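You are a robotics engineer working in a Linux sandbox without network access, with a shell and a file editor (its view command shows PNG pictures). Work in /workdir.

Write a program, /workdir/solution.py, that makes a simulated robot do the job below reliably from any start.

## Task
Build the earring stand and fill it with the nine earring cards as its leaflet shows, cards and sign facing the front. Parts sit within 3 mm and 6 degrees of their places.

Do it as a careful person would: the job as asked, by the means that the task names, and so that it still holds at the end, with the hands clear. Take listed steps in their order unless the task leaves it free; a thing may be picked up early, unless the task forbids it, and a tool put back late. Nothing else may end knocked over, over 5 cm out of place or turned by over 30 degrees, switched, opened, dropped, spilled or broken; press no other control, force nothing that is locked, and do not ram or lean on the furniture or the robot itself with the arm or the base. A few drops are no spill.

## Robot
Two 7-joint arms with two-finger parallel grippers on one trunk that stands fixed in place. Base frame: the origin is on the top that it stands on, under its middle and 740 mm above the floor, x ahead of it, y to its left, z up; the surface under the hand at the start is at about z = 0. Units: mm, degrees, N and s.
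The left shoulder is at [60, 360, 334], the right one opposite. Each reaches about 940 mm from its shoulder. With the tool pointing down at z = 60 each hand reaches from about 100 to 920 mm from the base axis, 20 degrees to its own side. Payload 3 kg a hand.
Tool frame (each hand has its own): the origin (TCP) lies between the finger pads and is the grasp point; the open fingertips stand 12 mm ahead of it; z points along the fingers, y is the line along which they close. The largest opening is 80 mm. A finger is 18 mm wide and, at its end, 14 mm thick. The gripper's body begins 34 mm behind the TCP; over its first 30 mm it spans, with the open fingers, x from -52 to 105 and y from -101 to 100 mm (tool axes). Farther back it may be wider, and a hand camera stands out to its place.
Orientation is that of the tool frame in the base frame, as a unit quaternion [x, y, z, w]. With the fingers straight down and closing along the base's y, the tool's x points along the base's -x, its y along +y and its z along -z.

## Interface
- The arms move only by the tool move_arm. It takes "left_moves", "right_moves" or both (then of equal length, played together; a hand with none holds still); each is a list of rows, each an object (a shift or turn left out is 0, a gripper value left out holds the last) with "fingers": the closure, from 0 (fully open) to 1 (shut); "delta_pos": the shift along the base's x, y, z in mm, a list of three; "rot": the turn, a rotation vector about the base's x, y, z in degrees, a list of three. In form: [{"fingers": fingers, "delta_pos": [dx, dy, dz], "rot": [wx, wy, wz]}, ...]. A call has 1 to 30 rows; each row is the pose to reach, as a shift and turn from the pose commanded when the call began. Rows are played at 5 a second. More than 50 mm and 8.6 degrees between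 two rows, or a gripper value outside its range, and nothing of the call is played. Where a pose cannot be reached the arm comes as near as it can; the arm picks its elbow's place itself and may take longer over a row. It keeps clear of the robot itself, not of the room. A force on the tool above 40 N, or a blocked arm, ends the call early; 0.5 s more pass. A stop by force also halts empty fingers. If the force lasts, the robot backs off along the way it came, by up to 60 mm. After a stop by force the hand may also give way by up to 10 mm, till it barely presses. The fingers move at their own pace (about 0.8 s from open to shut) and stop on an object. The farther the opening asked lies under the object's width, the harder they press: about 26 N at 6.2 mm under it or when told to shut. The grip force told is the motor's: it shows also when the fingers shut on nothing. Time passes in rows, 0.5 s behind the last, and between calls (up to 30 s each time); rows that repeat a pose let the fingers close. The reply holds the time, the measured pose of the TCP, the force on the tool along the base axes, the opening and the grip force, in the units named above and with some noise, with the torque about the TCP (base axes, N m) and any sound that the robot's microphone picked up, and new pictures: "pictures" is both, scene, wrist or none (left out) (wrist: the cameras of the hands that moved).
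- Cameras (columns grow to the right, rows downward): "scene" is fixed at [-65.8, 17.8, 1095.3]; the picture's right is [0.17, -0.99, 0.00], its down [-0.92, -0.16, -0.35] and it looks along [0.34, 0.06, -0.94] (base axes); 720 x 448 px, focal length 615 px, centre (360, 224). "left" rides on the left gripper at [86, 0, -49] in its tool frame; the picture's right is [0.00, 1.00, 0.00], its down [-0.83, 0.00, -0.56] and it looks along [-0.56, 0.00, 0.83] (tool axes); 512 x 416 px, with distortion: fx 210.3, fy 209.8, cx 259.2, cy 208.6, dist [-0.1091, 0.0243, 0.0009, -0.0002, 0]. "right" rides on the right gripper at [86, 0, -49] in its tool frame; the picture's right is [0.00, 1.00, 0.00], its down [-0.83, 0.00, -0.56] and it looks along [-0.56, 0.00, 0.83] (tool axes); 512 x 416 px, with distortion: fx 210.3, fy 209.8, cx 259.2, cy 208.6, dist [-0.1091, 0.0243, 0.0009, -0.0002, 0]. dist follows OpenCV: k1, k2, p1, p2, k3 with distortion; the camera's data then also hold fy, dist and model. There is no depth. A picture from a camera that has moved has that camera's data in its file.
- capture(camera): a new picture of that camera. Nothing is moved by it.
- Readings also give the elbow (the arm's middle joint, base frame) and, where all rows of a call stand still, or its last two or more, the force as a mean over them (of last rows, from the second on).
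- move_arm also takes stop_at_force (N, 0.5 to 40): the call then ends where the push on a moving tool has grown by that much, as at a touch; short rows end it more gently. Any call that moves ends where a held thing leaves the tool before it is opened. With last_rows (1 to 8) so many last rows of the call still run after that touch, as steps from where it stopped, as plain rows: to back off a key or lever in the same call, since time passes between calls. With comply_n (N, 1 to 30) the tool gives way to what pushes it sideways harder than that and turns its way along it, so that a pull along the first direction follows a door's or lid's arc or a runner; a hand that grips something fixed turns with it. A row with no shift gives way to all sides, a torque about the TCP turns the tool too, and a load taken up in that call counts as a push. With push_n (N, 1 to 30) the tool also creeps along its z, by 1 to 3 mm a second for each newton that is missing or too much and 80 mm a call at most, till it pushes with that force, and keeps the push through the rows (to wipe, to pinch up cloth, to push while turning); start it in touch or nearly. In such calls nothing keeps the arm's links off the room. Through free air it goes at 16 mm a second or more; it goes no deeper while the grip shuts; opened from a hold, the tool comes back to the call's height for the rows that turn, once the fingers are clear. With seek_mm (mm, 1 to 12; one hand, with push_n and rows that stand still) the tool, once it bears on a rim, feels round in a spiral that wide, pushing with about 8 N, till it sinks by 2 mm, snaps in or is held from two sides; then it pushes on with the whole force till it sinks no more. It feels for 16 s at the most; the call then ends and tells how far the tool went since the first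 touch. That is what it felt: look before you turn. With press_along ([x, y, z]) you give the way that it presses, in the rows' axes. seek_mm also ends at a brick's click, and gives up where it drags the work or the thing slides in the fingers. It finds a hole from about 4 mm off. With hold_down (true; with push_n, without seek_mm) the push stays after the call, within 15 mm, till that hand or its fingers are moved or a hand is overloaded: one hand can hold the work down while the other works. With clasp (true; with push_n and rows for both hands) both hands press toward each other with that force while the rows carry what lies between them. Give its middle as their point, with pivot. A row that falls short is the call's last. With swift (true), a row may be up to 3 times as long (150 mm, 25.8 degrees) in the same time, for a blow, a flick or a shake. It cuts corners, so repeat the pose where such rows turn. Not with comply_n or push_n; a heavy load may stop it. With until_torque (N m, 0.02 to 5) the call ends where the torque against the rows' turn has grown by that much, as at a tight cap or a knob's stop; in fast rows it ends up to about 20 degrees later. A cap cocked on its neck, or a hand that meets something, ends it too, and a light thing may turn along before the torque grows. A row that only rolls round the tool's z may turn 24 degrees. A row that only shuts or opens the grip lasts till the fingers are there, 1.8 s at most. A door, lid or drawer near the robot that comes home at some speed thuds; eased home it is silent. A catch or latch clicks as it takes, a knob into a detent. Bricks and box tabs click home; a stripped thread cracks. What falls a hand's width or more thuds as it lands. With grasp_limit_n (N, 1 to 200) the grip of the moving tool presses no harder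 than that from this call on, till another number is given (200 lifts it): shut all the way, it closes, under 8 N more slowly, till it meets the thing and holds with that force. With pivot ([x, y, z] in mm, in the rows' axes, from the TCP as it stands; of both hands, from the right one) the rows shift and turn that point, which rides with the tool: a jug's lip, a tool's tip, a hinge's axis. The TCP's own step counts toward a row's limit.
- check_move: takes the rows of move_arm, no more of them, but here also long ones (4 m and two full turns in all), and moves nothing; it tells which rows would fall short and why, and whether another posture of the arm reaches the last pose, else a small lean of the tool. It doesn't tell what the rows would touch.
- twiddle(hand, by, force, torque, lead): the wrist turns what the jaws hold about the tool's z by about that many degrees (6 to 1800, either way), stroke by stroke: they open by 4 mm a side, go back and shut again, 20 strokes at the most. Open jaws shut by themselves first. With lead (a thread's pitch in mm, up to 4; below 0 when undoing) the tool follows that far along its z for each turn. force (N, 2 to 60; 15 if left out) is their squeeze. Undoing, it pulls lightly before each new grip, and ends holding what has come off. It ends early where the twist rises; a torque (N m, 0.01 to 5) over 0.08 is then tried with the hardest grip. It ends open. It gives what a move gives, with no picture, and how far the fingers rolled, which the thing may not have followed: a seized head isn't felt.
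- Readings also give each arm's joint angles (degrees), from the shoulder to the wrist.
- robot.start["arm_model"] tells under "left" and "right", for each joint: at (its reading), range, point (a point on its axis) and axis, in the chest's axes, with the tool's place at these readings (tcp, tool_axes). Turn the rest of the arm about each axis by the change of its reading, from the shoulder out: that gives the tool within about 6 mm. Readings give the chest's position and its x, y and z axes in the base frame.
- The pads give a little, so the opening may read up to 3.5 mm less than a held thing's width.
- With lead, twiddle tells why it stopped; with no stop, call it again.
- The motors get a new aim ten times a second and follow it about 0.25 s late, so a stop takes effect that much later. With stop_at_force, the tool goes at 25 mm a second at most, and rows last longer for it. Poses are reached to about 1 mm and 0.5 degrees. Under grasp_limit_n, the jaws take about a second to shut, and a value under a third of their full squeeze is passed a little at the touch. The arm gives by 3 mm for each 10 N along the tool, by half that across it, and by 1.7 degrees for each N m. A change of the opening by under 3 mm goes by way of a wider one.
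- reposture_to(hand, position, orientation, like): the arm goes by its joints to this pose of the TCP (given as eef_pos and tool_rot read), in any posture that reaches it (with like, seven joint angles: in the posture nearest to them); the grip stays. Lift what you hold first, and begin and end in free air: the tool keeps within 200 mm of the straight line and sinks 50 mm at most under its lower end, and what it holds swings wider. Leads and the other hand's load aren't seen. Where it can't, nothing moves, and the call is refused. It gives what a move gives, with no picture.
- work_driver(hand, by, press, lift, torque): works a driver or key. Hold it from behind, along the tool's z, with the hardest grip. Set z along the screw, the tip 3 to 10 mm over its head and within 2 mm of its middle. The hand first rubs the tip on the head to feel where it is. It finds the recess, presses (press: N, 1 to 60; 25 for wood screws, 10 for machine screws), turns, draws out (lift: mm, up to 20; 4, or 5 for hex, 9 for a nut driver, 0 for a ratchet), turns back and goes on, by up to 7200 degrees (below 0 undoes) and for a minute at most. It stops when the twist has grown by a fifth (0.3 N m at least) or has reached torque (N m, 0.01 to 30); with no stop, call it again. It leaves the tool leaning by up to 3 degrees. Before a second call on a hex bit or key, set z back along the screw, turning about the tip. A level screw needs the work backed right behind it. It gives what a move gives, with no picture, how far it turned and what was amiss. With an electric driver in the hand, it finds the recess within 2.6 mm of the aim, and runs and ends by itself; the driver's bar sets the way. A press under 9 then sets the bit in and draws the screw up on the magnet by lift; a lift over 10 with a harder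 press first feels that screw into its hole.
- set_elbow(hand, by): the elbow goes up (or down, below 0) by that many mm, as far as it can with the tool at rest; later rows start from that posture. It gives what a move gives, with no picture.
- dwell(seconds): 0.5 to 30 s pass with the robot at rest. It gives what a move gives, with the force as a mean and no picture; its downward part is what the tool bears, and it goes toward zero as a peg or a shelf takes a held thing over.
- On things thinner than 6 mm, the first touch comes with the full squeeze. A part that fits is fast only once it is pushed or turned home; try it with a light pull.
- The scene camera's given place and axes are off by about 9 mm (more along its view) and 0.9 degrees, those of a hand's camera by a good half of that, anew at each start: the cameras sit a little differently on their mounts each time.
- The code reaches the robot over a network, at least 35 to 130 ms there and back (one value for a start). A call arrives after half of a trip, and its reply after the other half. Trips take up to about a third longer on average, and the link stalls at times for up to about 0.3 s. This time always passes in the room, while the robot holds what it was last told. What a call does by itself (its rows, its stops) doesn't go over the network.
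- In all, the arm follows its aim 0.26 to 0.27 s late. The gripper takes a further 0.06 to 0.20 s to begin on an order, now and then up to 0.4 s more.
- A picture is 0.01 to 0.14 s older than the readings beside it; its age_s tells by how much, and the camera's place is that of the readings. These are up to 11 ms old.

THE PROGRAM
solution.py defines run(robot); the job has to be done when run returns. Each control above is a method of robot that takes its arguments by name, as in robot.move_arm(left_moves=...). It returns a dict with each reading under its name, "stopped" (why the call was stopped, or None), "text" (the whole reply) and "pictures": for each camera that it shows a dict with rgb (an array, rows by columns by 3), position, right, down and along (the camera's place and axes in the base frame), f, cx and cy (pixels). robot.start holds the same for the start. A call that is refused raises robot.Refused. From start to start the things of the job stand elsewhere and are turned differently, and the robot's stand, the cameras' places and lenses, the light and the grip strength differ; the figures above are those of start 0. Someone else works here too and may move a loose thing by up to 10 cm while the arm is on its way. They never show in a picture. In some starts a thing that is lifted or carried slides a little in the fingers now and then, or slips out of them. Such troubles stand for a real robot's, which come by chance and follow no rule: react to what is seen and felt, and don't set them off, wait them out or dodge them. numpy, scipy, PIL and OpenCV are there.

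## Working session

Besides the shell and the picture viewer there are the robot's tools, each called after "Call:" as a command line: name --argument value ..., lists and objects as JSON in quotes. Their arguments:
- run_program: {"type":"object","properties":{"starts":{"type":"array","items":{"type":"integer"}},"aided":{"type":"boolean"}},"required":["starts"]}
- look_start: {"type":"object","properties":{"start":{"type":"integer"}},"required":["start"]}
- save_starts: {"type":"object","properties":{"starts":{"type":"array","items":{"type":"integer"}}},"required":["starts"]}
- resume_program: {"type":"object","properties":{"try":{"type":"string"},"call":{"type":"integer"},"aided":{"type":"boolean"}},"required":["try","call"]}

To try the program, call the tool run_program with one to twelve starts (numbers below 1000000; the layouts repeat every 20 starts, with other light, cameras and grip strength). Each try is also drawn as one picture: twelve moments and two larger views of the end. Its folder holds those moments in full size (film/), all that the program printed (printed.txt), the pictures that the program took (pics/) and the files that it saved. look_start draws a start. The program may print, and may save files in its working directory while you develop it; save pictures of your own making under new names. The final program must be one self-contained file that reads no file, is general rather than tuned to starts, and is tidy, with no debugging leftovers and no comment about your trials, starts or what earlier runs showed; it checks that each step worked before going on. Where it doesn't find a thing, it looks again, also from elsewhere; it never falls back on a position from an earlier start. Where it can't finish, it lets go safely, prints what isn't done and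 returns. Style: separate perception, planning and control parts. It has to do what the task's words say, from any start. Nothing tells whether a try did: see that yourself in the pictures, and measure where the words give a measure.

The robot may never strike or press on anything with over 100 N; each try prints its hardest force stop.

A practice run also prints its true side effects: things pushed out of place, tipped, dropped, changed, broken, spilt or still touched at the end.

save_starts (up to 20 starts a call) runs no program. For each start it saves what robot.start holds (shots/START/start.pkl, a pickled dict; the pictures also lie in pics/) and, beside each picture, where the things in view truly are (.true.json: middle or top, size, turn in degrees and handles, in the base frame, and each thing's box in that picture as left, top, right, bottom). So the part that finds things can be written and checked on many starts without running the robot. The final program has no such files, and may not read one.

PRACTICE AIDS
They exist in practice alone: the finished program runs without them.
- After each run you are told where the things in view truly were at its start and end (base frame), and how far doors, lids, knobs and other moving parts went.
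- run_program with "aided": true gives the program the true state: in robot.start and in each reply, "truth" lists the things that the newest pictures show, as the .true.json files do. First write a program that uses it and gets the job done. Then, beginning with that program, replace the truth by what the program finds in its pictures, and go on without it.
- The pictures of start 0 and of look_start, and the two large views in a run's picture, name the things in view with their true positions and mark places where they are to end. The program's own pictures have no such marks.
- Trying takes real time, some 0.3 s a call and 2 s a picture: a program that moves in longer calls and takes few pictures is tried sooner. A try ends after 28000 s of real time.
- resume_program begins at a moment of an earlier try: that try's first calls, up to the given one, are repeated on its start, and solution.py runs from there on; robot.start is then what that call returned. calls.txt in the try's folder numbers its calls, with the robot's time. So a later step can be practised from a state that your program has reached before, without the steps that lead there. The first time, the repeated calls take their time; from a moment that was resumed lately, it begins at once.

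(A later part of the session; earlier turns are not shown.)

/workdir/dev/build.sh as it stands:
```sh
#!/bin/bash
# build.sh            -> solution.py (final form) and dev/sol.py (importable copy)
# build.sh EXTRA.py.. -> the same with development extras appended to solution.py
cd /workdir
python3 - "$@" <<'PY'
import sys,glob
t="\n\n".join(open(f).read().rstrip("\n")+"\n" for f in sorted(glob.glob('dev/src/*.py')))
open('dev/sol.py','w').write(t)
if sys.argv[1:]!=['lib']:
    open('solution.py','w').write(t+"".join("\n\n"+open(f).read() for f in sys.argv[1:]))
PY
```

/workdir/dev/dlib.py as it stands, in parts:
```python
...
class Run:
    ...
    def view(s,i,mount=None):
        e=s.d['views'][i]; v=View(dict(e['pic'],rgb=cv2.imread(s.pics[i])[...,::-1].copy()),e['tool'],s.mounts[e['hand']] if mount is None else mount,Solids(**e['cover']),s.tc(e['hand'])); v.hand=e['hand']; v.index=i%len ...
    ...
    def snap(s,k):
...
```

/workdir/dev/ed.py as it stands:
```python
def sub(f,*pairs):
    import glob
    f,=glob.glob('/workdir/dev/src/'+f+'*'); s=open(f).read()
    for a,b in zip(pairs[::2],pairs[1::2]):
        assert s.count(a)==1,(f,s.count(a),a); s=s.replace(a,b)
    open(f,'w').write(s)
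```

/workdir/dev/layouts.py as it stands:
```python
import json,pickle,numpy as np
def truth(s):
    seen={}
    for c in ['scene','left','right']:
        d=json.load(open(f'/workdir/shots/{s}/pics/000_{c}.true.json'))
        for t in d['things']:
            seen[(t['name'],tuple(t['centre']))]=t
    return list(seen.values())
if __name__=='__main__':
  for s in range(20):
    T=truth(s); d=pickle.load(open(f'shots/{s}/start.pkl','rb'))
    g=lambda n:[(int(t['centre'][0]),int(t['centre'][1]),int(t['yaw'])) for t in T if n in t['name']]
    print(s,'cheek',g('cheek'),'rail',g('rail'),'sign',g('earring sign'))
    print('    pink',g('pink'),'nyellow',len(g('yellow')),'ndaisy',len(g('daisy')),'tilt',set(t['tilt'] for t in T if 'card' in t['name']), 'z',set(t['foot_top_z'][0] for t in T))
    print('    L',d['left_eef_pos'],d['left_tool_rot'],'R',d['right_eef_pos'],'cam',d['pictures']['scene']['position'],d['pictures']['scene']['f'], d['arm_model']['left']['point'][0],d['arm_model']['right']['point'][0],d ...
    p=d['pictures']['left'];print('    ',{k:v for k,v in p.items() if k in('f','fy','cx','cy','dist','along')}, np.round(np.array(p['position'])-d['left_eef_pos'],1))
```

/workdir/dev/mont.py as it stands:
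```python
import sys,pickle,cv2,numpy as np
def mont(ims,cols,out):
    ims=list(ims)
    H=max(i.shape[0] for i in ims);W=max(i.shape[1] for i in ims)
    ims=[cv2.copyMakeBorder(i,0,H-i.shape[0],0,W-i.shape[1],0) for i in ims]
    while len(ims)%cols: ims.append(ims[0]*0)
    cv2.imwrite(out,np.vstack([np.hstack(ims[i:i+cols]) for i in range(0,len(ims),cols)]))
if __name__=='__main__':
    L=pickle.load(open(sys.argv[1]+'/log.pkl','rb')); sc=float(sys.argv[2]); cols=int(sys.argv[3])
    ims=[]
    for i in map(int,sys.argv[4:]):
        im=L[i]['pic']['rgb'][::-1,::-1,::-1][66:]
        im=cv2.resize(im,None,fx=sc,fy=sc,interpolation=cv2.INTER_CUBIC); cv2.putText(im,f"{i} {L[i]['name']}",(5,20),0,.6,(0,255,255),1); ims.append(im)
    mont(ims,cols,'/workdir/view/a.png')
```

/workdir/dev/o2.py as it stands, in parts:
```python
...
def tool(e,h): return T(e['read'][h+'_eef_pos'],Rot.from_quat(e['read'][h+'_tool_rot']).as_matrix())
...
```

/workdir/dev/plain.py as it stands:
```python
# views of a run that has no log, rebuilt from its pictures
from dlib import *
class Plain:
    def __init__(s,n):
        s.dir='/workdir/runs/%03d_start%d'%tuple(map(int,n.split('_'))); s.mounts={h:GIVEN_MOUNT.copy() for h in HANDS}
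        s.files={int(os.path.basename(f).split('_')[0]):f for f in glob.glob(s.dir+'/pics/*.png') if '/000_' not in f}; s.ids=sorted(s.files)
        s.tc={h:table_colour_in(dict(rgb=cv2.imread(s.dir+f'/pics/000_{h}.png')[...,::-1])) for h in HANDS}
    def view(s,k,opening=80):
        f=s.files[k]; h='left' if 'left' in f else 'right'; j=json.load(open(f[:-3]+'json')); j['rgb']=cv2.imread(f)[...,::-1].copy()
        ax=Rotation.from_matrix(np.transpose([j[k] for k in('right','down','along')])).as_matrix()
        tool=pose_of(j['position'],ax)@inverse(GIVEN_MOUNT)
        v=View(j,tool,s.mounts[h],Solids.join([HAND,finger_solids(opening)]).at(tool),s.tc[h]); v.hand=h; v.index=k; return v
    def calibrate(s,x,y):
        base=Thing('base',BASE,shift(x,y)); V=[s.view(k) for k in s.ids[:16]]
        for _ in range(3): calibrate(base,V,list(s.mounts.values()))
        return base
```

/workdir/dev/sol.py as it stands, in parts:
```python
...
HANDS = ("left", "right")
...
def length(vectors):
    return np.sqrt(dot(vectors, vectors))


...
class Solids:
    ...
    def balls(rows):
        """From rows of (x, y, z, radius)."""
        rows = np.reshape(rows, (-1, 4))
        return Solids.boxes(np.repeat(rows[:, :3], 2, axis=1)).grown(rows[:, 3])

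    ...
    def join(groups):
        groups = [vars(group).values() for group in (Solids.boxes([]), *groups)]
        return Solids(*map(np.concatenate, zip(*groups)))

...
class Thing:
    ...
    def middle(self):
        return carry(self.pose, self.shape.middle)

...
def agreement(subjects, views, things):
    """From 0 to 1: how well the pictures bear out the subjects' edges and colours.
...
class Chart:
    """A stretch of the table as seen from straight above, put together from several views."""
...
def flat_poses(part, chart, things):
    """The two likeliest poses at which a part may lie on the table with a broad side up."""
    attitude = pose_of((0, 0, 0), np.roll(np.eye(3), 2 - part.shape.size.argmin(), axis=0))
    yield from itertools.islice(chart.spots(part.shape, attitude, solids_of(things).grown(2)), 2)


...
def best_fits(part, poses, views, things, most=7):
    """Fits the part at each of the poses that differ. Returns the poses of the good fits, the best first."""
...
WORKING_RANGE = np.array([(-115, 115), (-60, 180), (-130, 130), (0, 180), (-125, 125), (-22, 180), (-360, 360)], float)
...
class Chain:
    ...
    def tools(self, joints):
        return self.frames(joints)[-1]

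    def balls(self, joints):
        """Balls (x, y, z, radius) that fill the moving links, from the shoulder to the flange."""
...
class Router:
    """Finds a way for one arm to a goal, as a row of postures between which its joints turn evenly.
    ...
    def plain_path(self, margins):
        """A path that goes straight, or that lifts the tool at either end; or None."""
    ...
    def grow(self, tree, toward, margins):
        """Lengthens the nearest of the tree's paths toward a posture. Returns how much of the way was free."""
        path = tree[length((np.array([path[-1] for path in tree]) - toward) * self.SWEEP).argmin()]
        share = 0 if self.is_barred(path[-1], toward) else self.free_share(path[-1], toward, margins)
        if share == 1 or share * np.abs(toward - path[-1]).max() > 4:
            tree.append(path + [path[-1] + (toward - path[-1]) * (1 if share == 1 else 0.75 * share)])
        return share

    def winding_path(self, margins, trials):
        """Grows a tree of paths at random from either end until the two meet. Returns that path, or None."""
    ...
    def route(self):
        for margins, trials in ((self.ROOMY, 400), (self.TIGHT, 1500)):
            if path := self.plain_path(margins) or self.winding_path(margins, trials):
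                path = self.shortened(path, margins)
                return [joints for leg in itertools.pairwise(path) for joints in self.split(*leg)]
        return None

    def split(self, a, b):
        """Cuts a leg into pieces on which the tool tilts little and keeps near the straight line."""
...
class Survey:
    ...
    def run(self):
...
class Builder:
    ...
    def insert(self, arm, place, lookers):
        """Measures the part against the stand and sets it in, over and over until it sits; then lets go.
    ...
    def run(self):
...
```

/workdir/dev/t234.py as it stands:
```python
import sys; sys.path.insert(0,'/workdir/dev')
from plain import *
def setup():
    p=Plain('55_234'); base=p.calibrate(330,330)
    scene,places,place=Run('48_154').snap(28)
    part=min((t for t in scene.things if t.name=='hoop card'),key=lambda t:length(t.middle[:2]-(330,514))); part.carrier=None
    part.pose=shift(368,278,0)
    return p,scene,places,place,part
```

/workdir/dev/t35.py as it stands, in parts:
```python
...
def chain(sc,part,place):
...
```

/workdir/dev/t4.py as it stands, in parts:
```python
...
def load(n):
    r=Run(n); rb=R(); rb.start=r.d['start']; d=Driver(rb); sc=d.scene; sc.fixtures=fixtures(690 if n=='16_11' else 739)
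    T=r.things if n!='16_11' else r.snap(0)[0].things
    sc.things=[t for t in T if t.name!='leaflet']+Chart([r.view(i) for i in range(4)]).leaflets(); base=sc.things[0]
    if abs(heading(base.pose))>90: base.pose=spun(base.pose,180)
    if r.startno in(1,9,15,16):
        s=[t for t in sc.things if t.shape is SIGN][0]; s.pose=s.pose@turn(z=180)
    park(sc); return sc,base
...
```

```bash
cd /workdir; cat > dev/t54.py <<'E'
from dlib import *
sc,_,_=Run('49_190').snap(15); CH={h:a.chain for h,a in sc.arms.items()}
rows=[]
for d in sorted(glob.glob('runs/04[5-9]_start*/dbg.pkl')+glob.glob('runs/05[0-3]_start*/dbg.pkl')):
    C=pickle.load(open(d,'rb')).get('calls',[])
    for c,nx in zip(C,C[1:]):
        if c['k']=='reposture_to' and 'after' in c and not c['stopped']:
            h=c['kw']['hand']; rows.append((d[5:17],c['n'],h,c['before'][h],c['kw']['like'],c['after'][h],not(nx['k']=='reposture_to' and nx['kw']['hand']==h),c['snap']))
B,L,A=(np.array([r[i] for r in rows]) for i in (3,4,5)); H=np.array([r[2] for r in rows]); dev=np.zeros(len(rows)); devl=dev.copy()
pts=np.array([(0,100,-50,1),(0,-100,-50,1),(105,0,-50,1),(0,0,12,1.)]).T
for h in HANDS:
    m=H==h
    for s in (.3,.5,.7):
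        dev[m]=np.maximum(dev[m],np.linalg.norm((CH[h].tools(B[m]+s*(A[m]-B[m]))-CH[h].tools(B[m]+s*(L[m]-B[m])))@pts,axis=1).max(1))
    devl[m]=length((CH[h].balls(A[m])-CH[h].balls(L[m]))).max(1)
pickle.dump((rows,B,L,A,H,dev,devl),open('/tmp/rep.pkl','wb'))
end=np.array([r[6] for r in rows])
print(len(rows),'runs',len({r[0] for r in rows}),[(t,(dev>t).sum(),(devl>t).sum()) for t in (5,10,15,20,30,50,80,120)])
for i in np.argsort(-dev)[:22]: print(rows[i][:3],B[i].round(),L[i].round(),A[i].round(),round(dev[i]),round(devl[i]),end[i])
print('ends',np.percentile(L[end],[0,.5,2,5,50,95,98,99.5,100],axis=0).round()); print('mid',np.percentile(L[~end],[0,.5,2,5,50,95,98,99.5,100],axis=0).round())
E
dev/py dev/t54.py | sed 's/  */ /g'
```

```text
38404 runs 73 [(5, np.int64(287), np.int64(7749)), (10, np.int64(52), np.int64(2172)), (15, np.int64(27), np.int64(903)), (20, np.int64(15), np.int64(445)), (30, np.int64(7), np.int64(152)), (50, np.int64(2), np.int64(77)), (80, np.int64(0), np.int64(37)), (120, np.int64(0), np.int64(17))]
('047_start162', 763, 'right') [ 13. -28. -1. 92. -26. 85. -6.] [ 27. -11. -2. 91. -53. 59. 18.] [114. -34. -55. 89. -92. 88. 25.] 65 160 False
('048_start160', 312, 'right') [ 1. -45. -0. 95. -0. 110. -30.] [ 11. -33. -24. 110. -12. 60. -11.] [-50. -30. 16. 109. 25. 63. -35.] 64 154 False
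('053_start177', 764, 'left') [-89. 38. 21. 136. 50. 140. -11.] [-85. 62. 58. 145. 83. 83. -11.] [-59. 39. 37. 145. 98. 111. -10.] 34 163 False
('047_start144', 531, 'left') [-102. 66. 111. 110. 22. -6. -11.] [-100. 72. 122. 111. 30. -3. -11.] [-133. 25. 115. 104. 105. 41. -42.] 31 246 False
('045_start115', 693, 'left') [ 37. -50. -90. 103. 61. 120. 92.] [ 37. -50. -59. 120. 55. 87. 72.] [ 23. -35. -56. 119. 66. 100. 66.] 31 86 False
('046_start134', 573, 'left') [-32. 26. 93. 99. -85. 45. 45.] [ -49. 43. 122. 93. -105. 50. 36.] [-68. 26. 121. 92. -87. 33. 37.] 31 90 False
('046_start137', 840, 'left') [ -5. -29. -3. 96. -27. 129. -57.] [ 28. -52. -33. 73. -76. 171. -72.] [ 16. -46. -38. 75. -67. 162. -78.] 30 52 False
('049_start187', 446, 'left') [ 30. -52. -113. 121. -42. 34. -5.] [ 15. -48. -57. 108. -21. 72. -17.] [ 7. -40. -55. 108. -11. 70. -25.] 29 48 False
('046_start121', 252, 'left') [ 44. -36. -36. 111. 84. 36. -79.] [ 57. -52. -51. 98. 83. 23. -84.] [ 40. -37. -52. 98. 99. 39. -83.] 29 86 False
('045_start100', 703, 'left') [-106. 82. 98. 152. 97. 8. -45.] [-106. 88. 110. 146. 87. 12. -33.] [-122. 49. 112. 147. 103. 49. -28.] 23 220 False
('049_start190', 624, 'left') [-99. 70. 113. 139. 110. 4. -58.] [-104. 73. 122. 129. 114. 4. -64.] [-127. 46. 126. 135. 112. 32. -40.] 22 174 False
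('049_start192', 756, 'left') [-107. 78. 89. 59. 60. 35. 110.] [-107. 82. 98. 77. 46. 43. 110.] [-105. 60. 73. 74. 79. 60. 101.] 22 101 False
('046_start137', 650, 'left') [-34. 20. 40. 132. 73. 99. 31.] [-32. 44. 68. 128. 85. 80. 8.] [ 1. 22. 29. 128. 102. 104. 9.] 22 141 False
('046_start137', 654, 'left') [-60. 24. 72. 162. 78. 92. -43.] [-58. 68. 102. 166. 100. 60. -32.] [-72. 38. 117. 168. 111. 88. -26.] 20 182 False
('045_start119', 139, 'right') [-90. 81. 112. 151. 95. 17. -54.] [-95. 85. 122. 147. 102. 24. -66.] [-120. 52. 129. 150. 112. 58. -54.] 20 216 False
('046_start134', 630, 'right') [ 0. -45. -0. 95. -0. 110. -30.] [ 20. -47. -14. 107. -29. 79. -18.] [ 44. -52. -20. 105. -46. 90. -7.] 20 96 False
('048_start160', 688, 'left') [-110. 33. 106. 68. 58. 138. -99.] [-105. 41. 111. 83. 63. 114. -87.] [-117. 10. 90. 82. 96. 140. -92.] 20 139 False
('047_start145', 858, 'left') [-81. 75. 81. 159. -27. 13. 13.] [-92. 87. 85. 166. -35. -2. 14.] [-92. 84. 103. 166. 36. -1. -39.] 19 111 False
('047_start145', 883, 'left') [-57. 61. 92. 112. 34. 72. 26.] [-45. 44. 99. 91. 42. 64. 17.] [-45. 26. 85. 89. 62. 77. 9.] 18 86 False
('049_start194', 118, 'left') [ 30. -31. -32. 108. -94. 38. 18.] [ 27. -52. -51. 107. -117. 19. 29.] [ 14. -40. -51. 103. -118. 7. 43.] 18 74 False
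('049_start194', 499, 'left') [-42. 42. 109. 113. 21. 78. 52.] [-41. 52. 122. 107. 19. 82. 50.] [-62. 30. 125. 105. 41. 93. 34.] 17 126 False
('049_start191', 82, 'right') [49. 26. -6. 47. -9. 98. 40.] [ 41. 7. -30. 14. 29. 143. -16.] [ 34. -8. -6. 41. 11. 130. -16.] 17 101 False
ends [[-104. -53. -110. 49. -123. -21. -205.]
 [ -89. -48. -75. 61. -107. -12. -191.]
 [ -70. -45. -37. 72. -61. -4. -175.]
 [ -49. -45. -22. 82. -41. 10. -127.]
 [ 20. -13. 0. 119. 0. 64. -30.]
 [ 75. 53. 44. 166. 81. 110. 87.]
 [ 83. 67. 73. 168. 106. 110. 97.]
 [ 91. 79. 89. 171. 113. 119. 101.]
 [ 103. 87. 115. 173. 124. 152. 115.]]
mid [[-130. -58. -122. 14. -121. -20. -203.]
 [-106. -52. -82. 50. -113. -14. -190.]
 [ -92. -49. -52. 66. -88. -8. -157.]
 [ -70. -45. -35. 79. -61. 3. -123.]
 [ 19. -16. 2. 125. 9. 69. -25.]
 [ 68. 52. 78. 165. 88. 112. 70.]
 [ 77. 68. 96. 166. 107. 127. 88.]
 [ 91. 81. 113. 169. 117. 150. 102.]
 [ 116. 91. 127. 173. 132. 171. 117.]]
```

```bash
cd /workdir; dev/py - <<'E' | sed 's/  */ /g'
import sys; sys.path.insert(0,'dev')
from dlib import *
rows,B,L,A,H,dev,devl=pickle.load(open('/tmp/rep.pkl','rb'))
bad=(devl>50)|(dev>15); print(bad.sum())
for j,edges in ((0,(-131,-100,-90,-80,-60,-30,30,60,90,120)),(1,(-60,-50,-45.5,-40,-10,10,40,55,65,75,95)),(2,(-130,-100,-80,-50,-20,20,50,80,90,100,110,130)),(3,(0,40,60,80,160,180)),(4,(-130,-110,-90,-60,60,90,110,135)),(5,(-25,-10,0,10,40,130,150,180))):
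    n=np.histogram(L[:,j],edges)[0]; b=np.histogram(L[bad,j],edges)[0]; print('j',j+1,' '.join(f'[{e}] {x}/{y}' for e,x,y in zip(edges,b,n)))
for lo,hi in (((-90,-45.5,-90),(100,65,90)),((-80,-45.5,-80),(100,60,80)),((-95,-45.5,-90),(100,75,95))):
    m=np.all((L[:,:3]>lo)&(L[:,:3]<hi),axis=1); print(lo,hi,bad[m].sum(),m.sum(),bad[~m].sum(),(~m).sum())
end=np.array([r[6] for r in rows]); print('ends outside',(end&~m).sum(),end.sum(),(bad&end).sum())
for i in np.flatnonzero(end&~m)[::12]: print(rows[i][:3],L[i].round())
E
sed -n '/def _snap/,/^class/p;/Router/p' dev/x_debug.py dev/x_job.py | cut -c1-200 | head -20; grep -ln "Router(" dev/t*.py
```

```text
80
j 1 [-131] 13/309 [-100] 6/384 [-90] 3/387 [-80] 11/1184 [-60] 8/2191 [-30] 20/18300 [30] 8/10990 [60] 9/4433 [90] 2/226
j 2 [-60] 7/439 [-50] 6/1030 [-45.5] 1/4939 [-40] 3/14970 [-10] 18/7341 [10] 3/6460 [40] 7/1569 [55] 5/746 [65] 10/465 [75] 20/445
j 3 [-130] 0/58 [-100] 0/131 [-80] 6/549 [-50] 9/3099 [-20] 18/26266 [20] 4/4872 [50] 4/1958 [80] 3/632 [90] 9/376 [100] 8/248 [110] 19/215
j 4 [0] 2/62 [40] 0/338 [60] 2/1541 [80] 69/31472 [160] 7/4991
j 5 [-130] 2/228 [-110] 1/409 [-90] 4/1107 [-60] 49/32072 [60] 11/2883 [90] 6/1164 [110] 7/541
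j 6 [-25] 4/562 [-10] 11/902 [0] 2/1023 [10] 12/7008 [40] 44/28415 [130] 3/346 [150] 4/148
(-90, -45.5, -90) (100, 65, 90) 27 35104 53 3300
(-80, -45.5, -80) (100, 60, 80) 26 34488 54 3916
(-95, -45.5, -90) (100, 75, 95) 28 35586 52 2818
ends outside 278 9318 0
('045_start100', 26, 'left') [ -7. -46. -1. 164. 40. 77. 35.]
('045_start103', 905, 'right') [-70. 76. 80. 164. -29. -11. -17.]
('045_start107', 24, 'left') [ 50. -51. -1. 162. -1. 49. -179.]
('045_start115', 541, 'left') [-71. 79. 89. 153. -7. -2. 51.]
('046_start121', 189, 'left') [-69. 46. 98. 165. 71. 11. -93.]
('046_start131', 408, 'left') [ 4. -46. 22. 171. 73. 59. -1.]
('046_start134', 513, 'left') [-58. 75. 78. 142. -15. 8. -77.]
('046_start138', 204, 'left') [ 6. 77. 92. 77. -57. 110. -197.]
('046_start142', 1334, 'left') [ 21. -33. -108. 165. 20. 53. -47.]
('047_start145', 515, 'left') [ -57. 37. 115. 159. -114. 34. 101.]
('047_start152', 613, 'left') [ -47. -47. 35. 160. 41. 73. -129.]
('047_start155', 575, 'left') [-58. 75. 78. 142. -15. 8. -77.]
('047_start162', 430, 'left') [ 29. -40. -99. 147. -2. 75. -81.]
('048_start146', 540, 'left') [-85. 79. 89. 163. 107. -13. -97.]
('048_start151', 958, 'right') [ -35. 45. 104. 149. -61. 61. -157.]
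('048_start158', 356, 'left') [-83. 84. 61. 168. -22. -7. 1.]
('048_start174', 543, 'right') [-61. 82. 90. 148. 6. -4. -51.]
('048_start175', 1052, 'right') [-19. 81. 84. 119. 29. -0. -21.]
('049_start186', 45, 'left') [ 51. -50. -1. 162. -1. 48. -179.]
('049_start191', 664, 'right') [-35. 29. 100. 149. -61. 31. 23.]
('049_start194', 546, 'right') [-61. 82. 90. 148. 6. -4. -51.]
('052_start187', 452, 'right') [ -41. 36. 99. 130. -41. 63. -189.]
('053_start169', 25, 'right') [ -3. -46. -1. 164. 40. 77. 35.]
('053_start177', 997, 'left') [-96. 79. 76. 164. 39. 22. -5.]
wrap(Router,'route',lambda r,s: r is None and P('  NOROUTE',s.ends[0].round(),s.ends[1].round().tolist(),'snap',snap('noroute')))
dev/t4.py
dev/t47.py
dev/t48.py
dev/t8.py
```

```bash
cd /workdir; dev/py - <<'E'
import sys; sys.path.insert(0,'dev')
from ed import sub
sub('31','''    ROOMY, TIGHT = (24, 14), (13, 6)
''','''    ROOMY, TIGHT = (24, 14), (13, 6)
    # With the shoulder turned farther than this, the robot is apt to reach a pose in another posture than the one asked for.
    EASY_RANGE = np.array([(-80, 100), (-45, 60), (-80, 80), *WORKING_RANGE[3:]])
''',
'''    def winding_path(self, margins, trials):
        """Grows a tree of paths at random from either end until the two meet. Returns that path, or None."""
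        random, trees = self.RANDOM, [[[end]] for end in self.ends]
''','''    def winding_path(self, margins, ranges, trials):
        """Grows a tree of paths at random from either end until the two meet. Returns that path, or None."""
        random, trees = self.RANDOM, [[[end]] for end in self.ends]
        bounds = np.clip(np.sort(np.r_[ranges.T, self.ends], axis=0)[[0, -1]], self.chain.low + 8, self.chain.high - 8)
''',
'''            if (self.grow(one, np.clip(joints, self.chain.low + 8, self.chain.high - 8), margins)
                    and self.grow(other, one[-1][-1], margins) == 1):
''','''            if self.grow(one, np.clip(joints, *bounds), margins) and self.grow(other, one[-1][-1], margins) == 1:
''',
'''        for margins, trials in ((self.ROOMY, 400), (self.TIGHT, 1500)):
            if path := self.plain_path(margins) or self.winding_path(margins, trials):
''','''        searches = (self.ROOMY, self.EASY_RANGE, 500), (self.ROOMY, WORKING_RANGE, 400), (self.TIGHT, WORKING_RANGE, 1500)
        for margins, ranges, trials in searches:
            if path := self.plain_path(margins) or self.winding_path(margins, ranges, trials):
''')
E
dev/build.sh lib; cat > dev/t55.py <<'E'
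from dlib import *
rows,B,L,A,H,dev,devl=pickle.load(open('/tmp/rep.pkl','rb'))
out=lambda J:~np.all((np.reshape(J,(-1,7))[:,:3]>(-90,-45.5,-90))&(np.reshape(J,(-1,7))[:,:3]<(100,65,90)),axis=1)
cases=[];i0=0
for i,r in enumerate(rows):
    if i and (rows[i-1][0]!=r[0] or rows[i-1][1]!=r[1]-1 or rows[i-1][2]!=r[2]): i0=i
    if r[6] and out(L[i0:i+1]).sum()>=2: cases.append((i0,i))
print(len(cases)); rng=np.random.default_rng(1); cases=[cases[k] for k in sorted(rng.choice(len(cases),70,replace=False))]
log=[]; w=Router.winding_path
def wp(s,m,rg,t):
    p=w(s,m,rg,t); log.append((t,bool(p))); return p
Router.winding_path=wp
import collections; N=collections.Counter(); T=[];name=None
for i0,i in cases:
    if name!=rows[i][0]: name=rows[i][0]; run=Run(name.replace('start','').rstrip('/'))
    sc,_,_=run.snap(max(rows[i][7],0)); c=next(c for c in run.d['calls'] if c['n']==rows[i0][1])
    for h,a in sc.arms.items():
        a.joints=np.array(c['before'][h]); a.tool=a.chain.tools(a.joints)[0]
        if a.load: a.load.pose=a.tool@a.grip
    log.clear(); t=time.time(); R=Router(sc,sc.arms[rows[i][2]],L[i]).route(); T.append(time.time()-t)
    N[tuple(log)]+=1
    if R: N['old legs']+=i-i0+1; N['new legs']+=len(R); N['old out']+=out(L[i0:i+1]).sum(); N['new out']+=out(R).sum()
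print(N,np.percentile(T,[50,90,100]))
E
cat > dev/t56.py <<'E'
from t19 import *
for r,snap,mid,vs in cases(sys.argv[1:],1):
    sc,_,_=r.snap(snap); V=[r.view(i) for i in vs]; part=min(sc.things,key=lambda t:length(t.middle-mid)); p0=part.pose
    others=[t for t in sc.things if t is not part]; t=time.time()
    chart=Chart(V,part.middle[:2]-288,part.middle[:2]+288)
    T=[x['centre'] for k,T in r.d['truth'] if k==vs[0] for x in T if all(w in x['name'] for w in part.name.split())]
    F=best_fits(part,flat_poses(part,chart,others),V,sc.things); t=time.time()-t; res=[]
    for part.pose in F[:2]: res.append('%.2f/%.0f'%(agreement([part],V,sc.things),length(part.middle-T).min() if T else -1))
    print(r.dir[-11:],snap,part.name,'t %.1f'%t,res,flush=True)
E
(timeout 400 dev/py dev/t56.py '053_*' '050_*' '044_*' '043_*' > /tmp/t56.txt 2>&1 &) ; timeout 400 dev/py dev/t55.py; sleep 20; cat /tmp/t56.txt
```

```text
591
Counter({'old legs': 684, 'new legs': 607, 'old out': np.int64(299), 'new out': np.int64(123), ((500, True),): 45, (): 18, ((500, False), (400, True)): 4, ((500, False), (400, False), (1500, True)): 3}) [0.1  1.18 5.03]
53_start163 12 rail t 0.7 []
53_start163 41 daisy card t 0.2 []
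53_start163 64 post t 0.7 ['0.92/1', '0.77/14']
53_start163 78 sign t 0.5 ['0.89/1']
53_start163 81 sign t 0.9 ['0.81/0', '0.81/0']
53_start164 12 rail t 0.7 ['0.75/0']
53_start165 53 post t 0.3 ['0.91/2']
53_start165 68 sign t 0.6 []
53_start166 9 cheek t 0.2 []
53_start166 60 post t 0.2 ['0.89/1']
53_start166 69 post t 0.7 []
53_start166 80 sign t 1.0 ['0.80/3', '0.79/3']
53_start167 11 rail t 0.7 ['0.73/1']
53_start167 24 rail t 0.8 ['0.76/0', '0.76/1']
53_start167 47 hoop card t 0.5 ['0.87/1']
53_start167 52 hoop card t 0.7 []
53_start167 66 drop card t 0.2 []
53_start167 90 sign t 0.7 ['0.95/1']
53_start168 23 rail t 0.8 ['0.80/1', '0.75/1']
53_start168 82 sign t 0.6 []
53_start169 9 cheek t 0.7 []
53_start169 27 rail t 0.8 ['0.74/0', '0.59/1']
53_start169 31 rail t 0.8 ['0.77/1', '0.77/1']
53_start169 59 daisy card t 0.4 []
53_start169 81 daisy card t 0.7 []
53_start169 99 post t 0.3 ['0.88/1']
53_start171 33 hoop card t 0.3 []
53_start171 60 post t 0.4 ['0.93/1']
53_start177 61 sign t 0.6 []
53_start178 54 post t 0.4 ['0.94/2']
53_start178 65 post t 0.4 []
53_start178 72 daisy card t 0.5 []
53_start178 77 daisy card t 0.2 []
53_start178 82 daisy card t 0.2 []
53_start178 87 daisy card t 0.5 []
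53_start178 92 daisy card t 0.2 []
53_start178 97 daisy card t 0.2 []
53_start178 102 daisy card t 0.3 []
53_start178 107 daisy card t 0.2 []
53_start178 111 hoop card t 0.2 []
53_start178 115 daisy card t 0.3 []
53_start178 124 sign t 0.2 []
044_start99 2 hoop card t 0.4 ['0.93/-1']
Traceback (most recent call last):
  File "/workdir/dev/t56.py", line 2, in <module>
    for r,snap,mid,vs in cases(sys.argv[1:],1):
                         ~~~~~^^^^^^^^^^^^^^^^
  File "/workdir/dev/t19.py", line 7, in cases
    L=open(d+'/dbg.txt').read().splitlines(); r=None; seen={}
      ~~~~^^^^^^^^^^^^^^
FileNotFoundError: [Errno 2] No such file or directory: 'runs/043_start99/dbg.txt'
```

```bash
cd /workdir; grep -n "^==" runs/048_start154/dbg.txt | cut -c1-80 | sed -n 8,13p; dev/py - <<'E'
import sys; sys.path.insert(0,'dev')
from t234 import *
p=Plain('55_234')
L=[l.split() for l in open(p.dir+'/calls.txt')]
caps=[int(l[0]) for l in L if 'capture' in l]
for k,c in list(zip(p.ids,caps))[-32:]:
    j=json.load(open(p.files[k][:-3]+'json')); pos=np.array(j['position']); a=np.array(j['along']); print(k,c,L[c-1][1],p.files[k].split('_')[-1][:1],np.round(pos),np.round(pos-a*pos[2]/a[2])[:2])
print(' '.join(f'{l[0]}:{l[1]}:{l[3][:3]}' for l in L[476:492]))
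print(' '.join(f'{l[0]}:{l[1]}:{l[3][:3]}' for l in L[-14:]))
E
```

```text
144:== middle card on the top rail call 312 t 510 snap 19
168:== left card on the top rail call 349 t 617 snap 25
190:== right card on the top rail call 386 t 697 snap 28
212:== inspect call 430 t 771 snap 31
223:== middle card on the middle rail call 464 t 814 snap 32
261:== left card on the middle rail call 601 t 1050 snap 37
1147 1081 1655.2 l [141. 481. 310.] [489. 350.]
1153 1087 1662.6 l [595. 466. 335.] [183. 128.]
1156 1090 1673.0 l [315. 338. 253.] [449. 223.]
1163 1097 1682.7 r [251. 179. 209.] [503. 391.]
1173 1106 1695.5 l [376. 476. 167.] [454. 232.]
1181 1114 1707.0 r [520. 167. 187.] [215. 420.]
1187 1120 1720.2 l [345. 204. 175.] [365. 191.]
1195 1128 1729.6 l [303.  64. 148.] [398. 237.]
1203 1136 1741.4 r [237. 218. 204.] [404. 251.]
1209 1142 1752.5 l [357. 212. 178.] [367. 180.]
1217 1150 1761.0 l [312.  64. 151.] [409. 240.]
1225 1158 1774.4 r [246. 217. 208.] [415. 251.]
1231 1163 1780.8 r [344. 203. 180.] [365. 191.]
1237 1169 1787.2 r [253. 158. 203.] [358. 289.]
1240 1172 1790.2 r [236. 218. 203.] [401. 252.]
1249 1181 1808.9 l [295. 465. 222.] [296. 462.]
1270 1202 1848.2 l [370. 227. 308.] [372. 222.]
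1272 1204 1849.4 r [235. 296. 182.] [997. -60.]
1283 1215 1868.5 l [369. 228. 308.] [370. 224.]
1285 1217 1869.6 r [235. 296. 182.] [997. -60.]
1311 1242 1900.9 r [171. 141. 285.] [675. 547.]
1319 1250 1912.8 l [175. 514. 280.] [666. 115.]
1326 1257 1931.5 l [222. 640. 230.] [239. 530.]
1340 1271 1959.7 l [333. 411. 283.] [318. 275.]
1342 1273 1960.9 r [232. 312. 255.] [459. 387.]
1354 1284 1978.3 l [334. 410. 281.] [319. 275.]
1356 1286 1979.5 r [232. 312. 256.] [459. 387.]
1367 1297 1999.7 l [306. 680. 209.] [314. 631.]
1379 1309 2027.8 l [332. 321. 263.] [319. 259.]
1381 1311 2029.0 r [186. -24. 267.] [ 818. 1327.]
1392 1322 2046.5 l [332. 320. 262.] [318. 257.]
1394 1324 2047.7 r [186. -24. 267.] [ 818. 1327.]
477:793.7:rep 478:795.3:mov 479:795.4:cap 480:797.1:mov 481:799.5:mov 482:802.9:mov 483:804.3:mov 484:807.3:mov 485:808.4:rep 486:810.6:rep 487:812.2:dwe 488:814.5:rep 489:816.8:mov 490:816.8:cap 491:818.5:rep 492:820.8:rep
1316:2039.3:mov 1317:2040.6:mov 1318:2041.8:mov 1319:2043.2:mov 1320:2045.4:mov 1321:2046.5:dwe 1322:2046.5:cap 1323:2047.6:dwe 1324:2047.7:cap 1325:2052.8:rep 1326:2055.1:rep 1327:2056.1:rep 1328:2057.8:rep 1329:2059.6:rep
```

```bash
cd /workdir; dev/py - <<'E'
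import sys; sys.path.insert(0,'dev')
from ed import sub
sub('22','"""The two likeliest poses at which','"""Yields the two likeliest poses at which')
E
dev/build.sh; cp -r dev/src dev/src_059; cp solution.py dev/final_059.py; awk 'length>131' solution.py | wc -l; diff dev/final_054.py solution.py; python3 -c "import solution"; rm -rf __pycache__
```

```text
0
776c776
<     def spots(self, shape, attitude=None, floor=0.0):
---
>     def spots(self, shape, attitude=shift(), cover=Solids.boxes([])):
778c778
<         centred = (shift() if attitude is None else attitude) @ shift(*-shape.middle)
---
>         centred = attitude @ shift(*-shape.middle)
780c780
<         layer = self.layer([shape.material] + ["black"] * (shape is RACK), floor + half[2])
---
>         layer = self.layer([shape.material] + ["black"] * (shape is RACK), half[2], cover)
788c788
<             yield frame @ shift(z=floor + half[2]) @ centred
---
>             yield frame @ shift(z=half[2]) @ centred
936a937,942
> def flat_poses(part, chart, things):
>     """Yields the two likeliest poses at which a part may lie on the table with a broad side up."""
>     attitude = pose_of((0, 0, 0), np.roll(np.eye(3), 2 - part.shape.size.argmin(), axis=0))
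>     yield from itertools.islice(chart.spots(part.shape, attitude, solids_of(things).grown(2)), 2)
> 
> 
963c969
< def best_fits(part, poses, views, things, most=5):
---
> def best_fits(part, poses, views, things, most=7):
1210a1217,1218
>     # With the shoulder turned farther than this, the robot is apt to reach a pose in another posture than the one asked for.
>     EASY_RANGE = np.array([(-80, 100), (-45, 60), (-80, 80), *WORKING_RANGE[3:]])
1274c1282
<     def winding_path(self, margins, trials):
---
>     def winding_path(self, margins, ranges, trials):
1276a1285
>         bounds = np.clip(np.sort(np.r_[ranges.T, self.ends], axis=0)[[0, -1]], self.chain.low + 8, self.chain.high - 8)
1279,1280c1288
<             if (self.grow(one, np.clip(joints, self.chain.low + 8, self.chain.high - 8), margins)
<                     and self.grow(other, one[-1][-1], margins) == 1):
---
>             if self.grow(one, np.clip(joints, *bounds), margins) and self.grow(other, one[-1][-1], margins) == 1:
1285,1286c1293,1295
<         for margins, trials in ((self.ROOMY, 400), (self.TIGHT, 1500)):
<             if path := self.plain_path(margins) or self.winding_path(margins, trials):
---
>         searches = (self.ROOMY, self.EASY_RANGE, 500), (self.ROOMY, WORKING_RANGE, 400), (self.TIGHT, WORKING_RANGE, 1500)
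>         for margins, ranges, trials in searches:
>             if path := self.plain_path(margins) or self.winding_path(margins, ranges, trials):
2222c2231,2232
<             poses = itertools.chain([part.pose, *guesses], likely_poses(part, chart, others, self.scene.fixtures))
---
>             poses = itertools.chain([part.pose, *guesses], flat_poses(part, chart, others),
>                                     likely_poses(part, chart, others, self.scene.fixtures))
```

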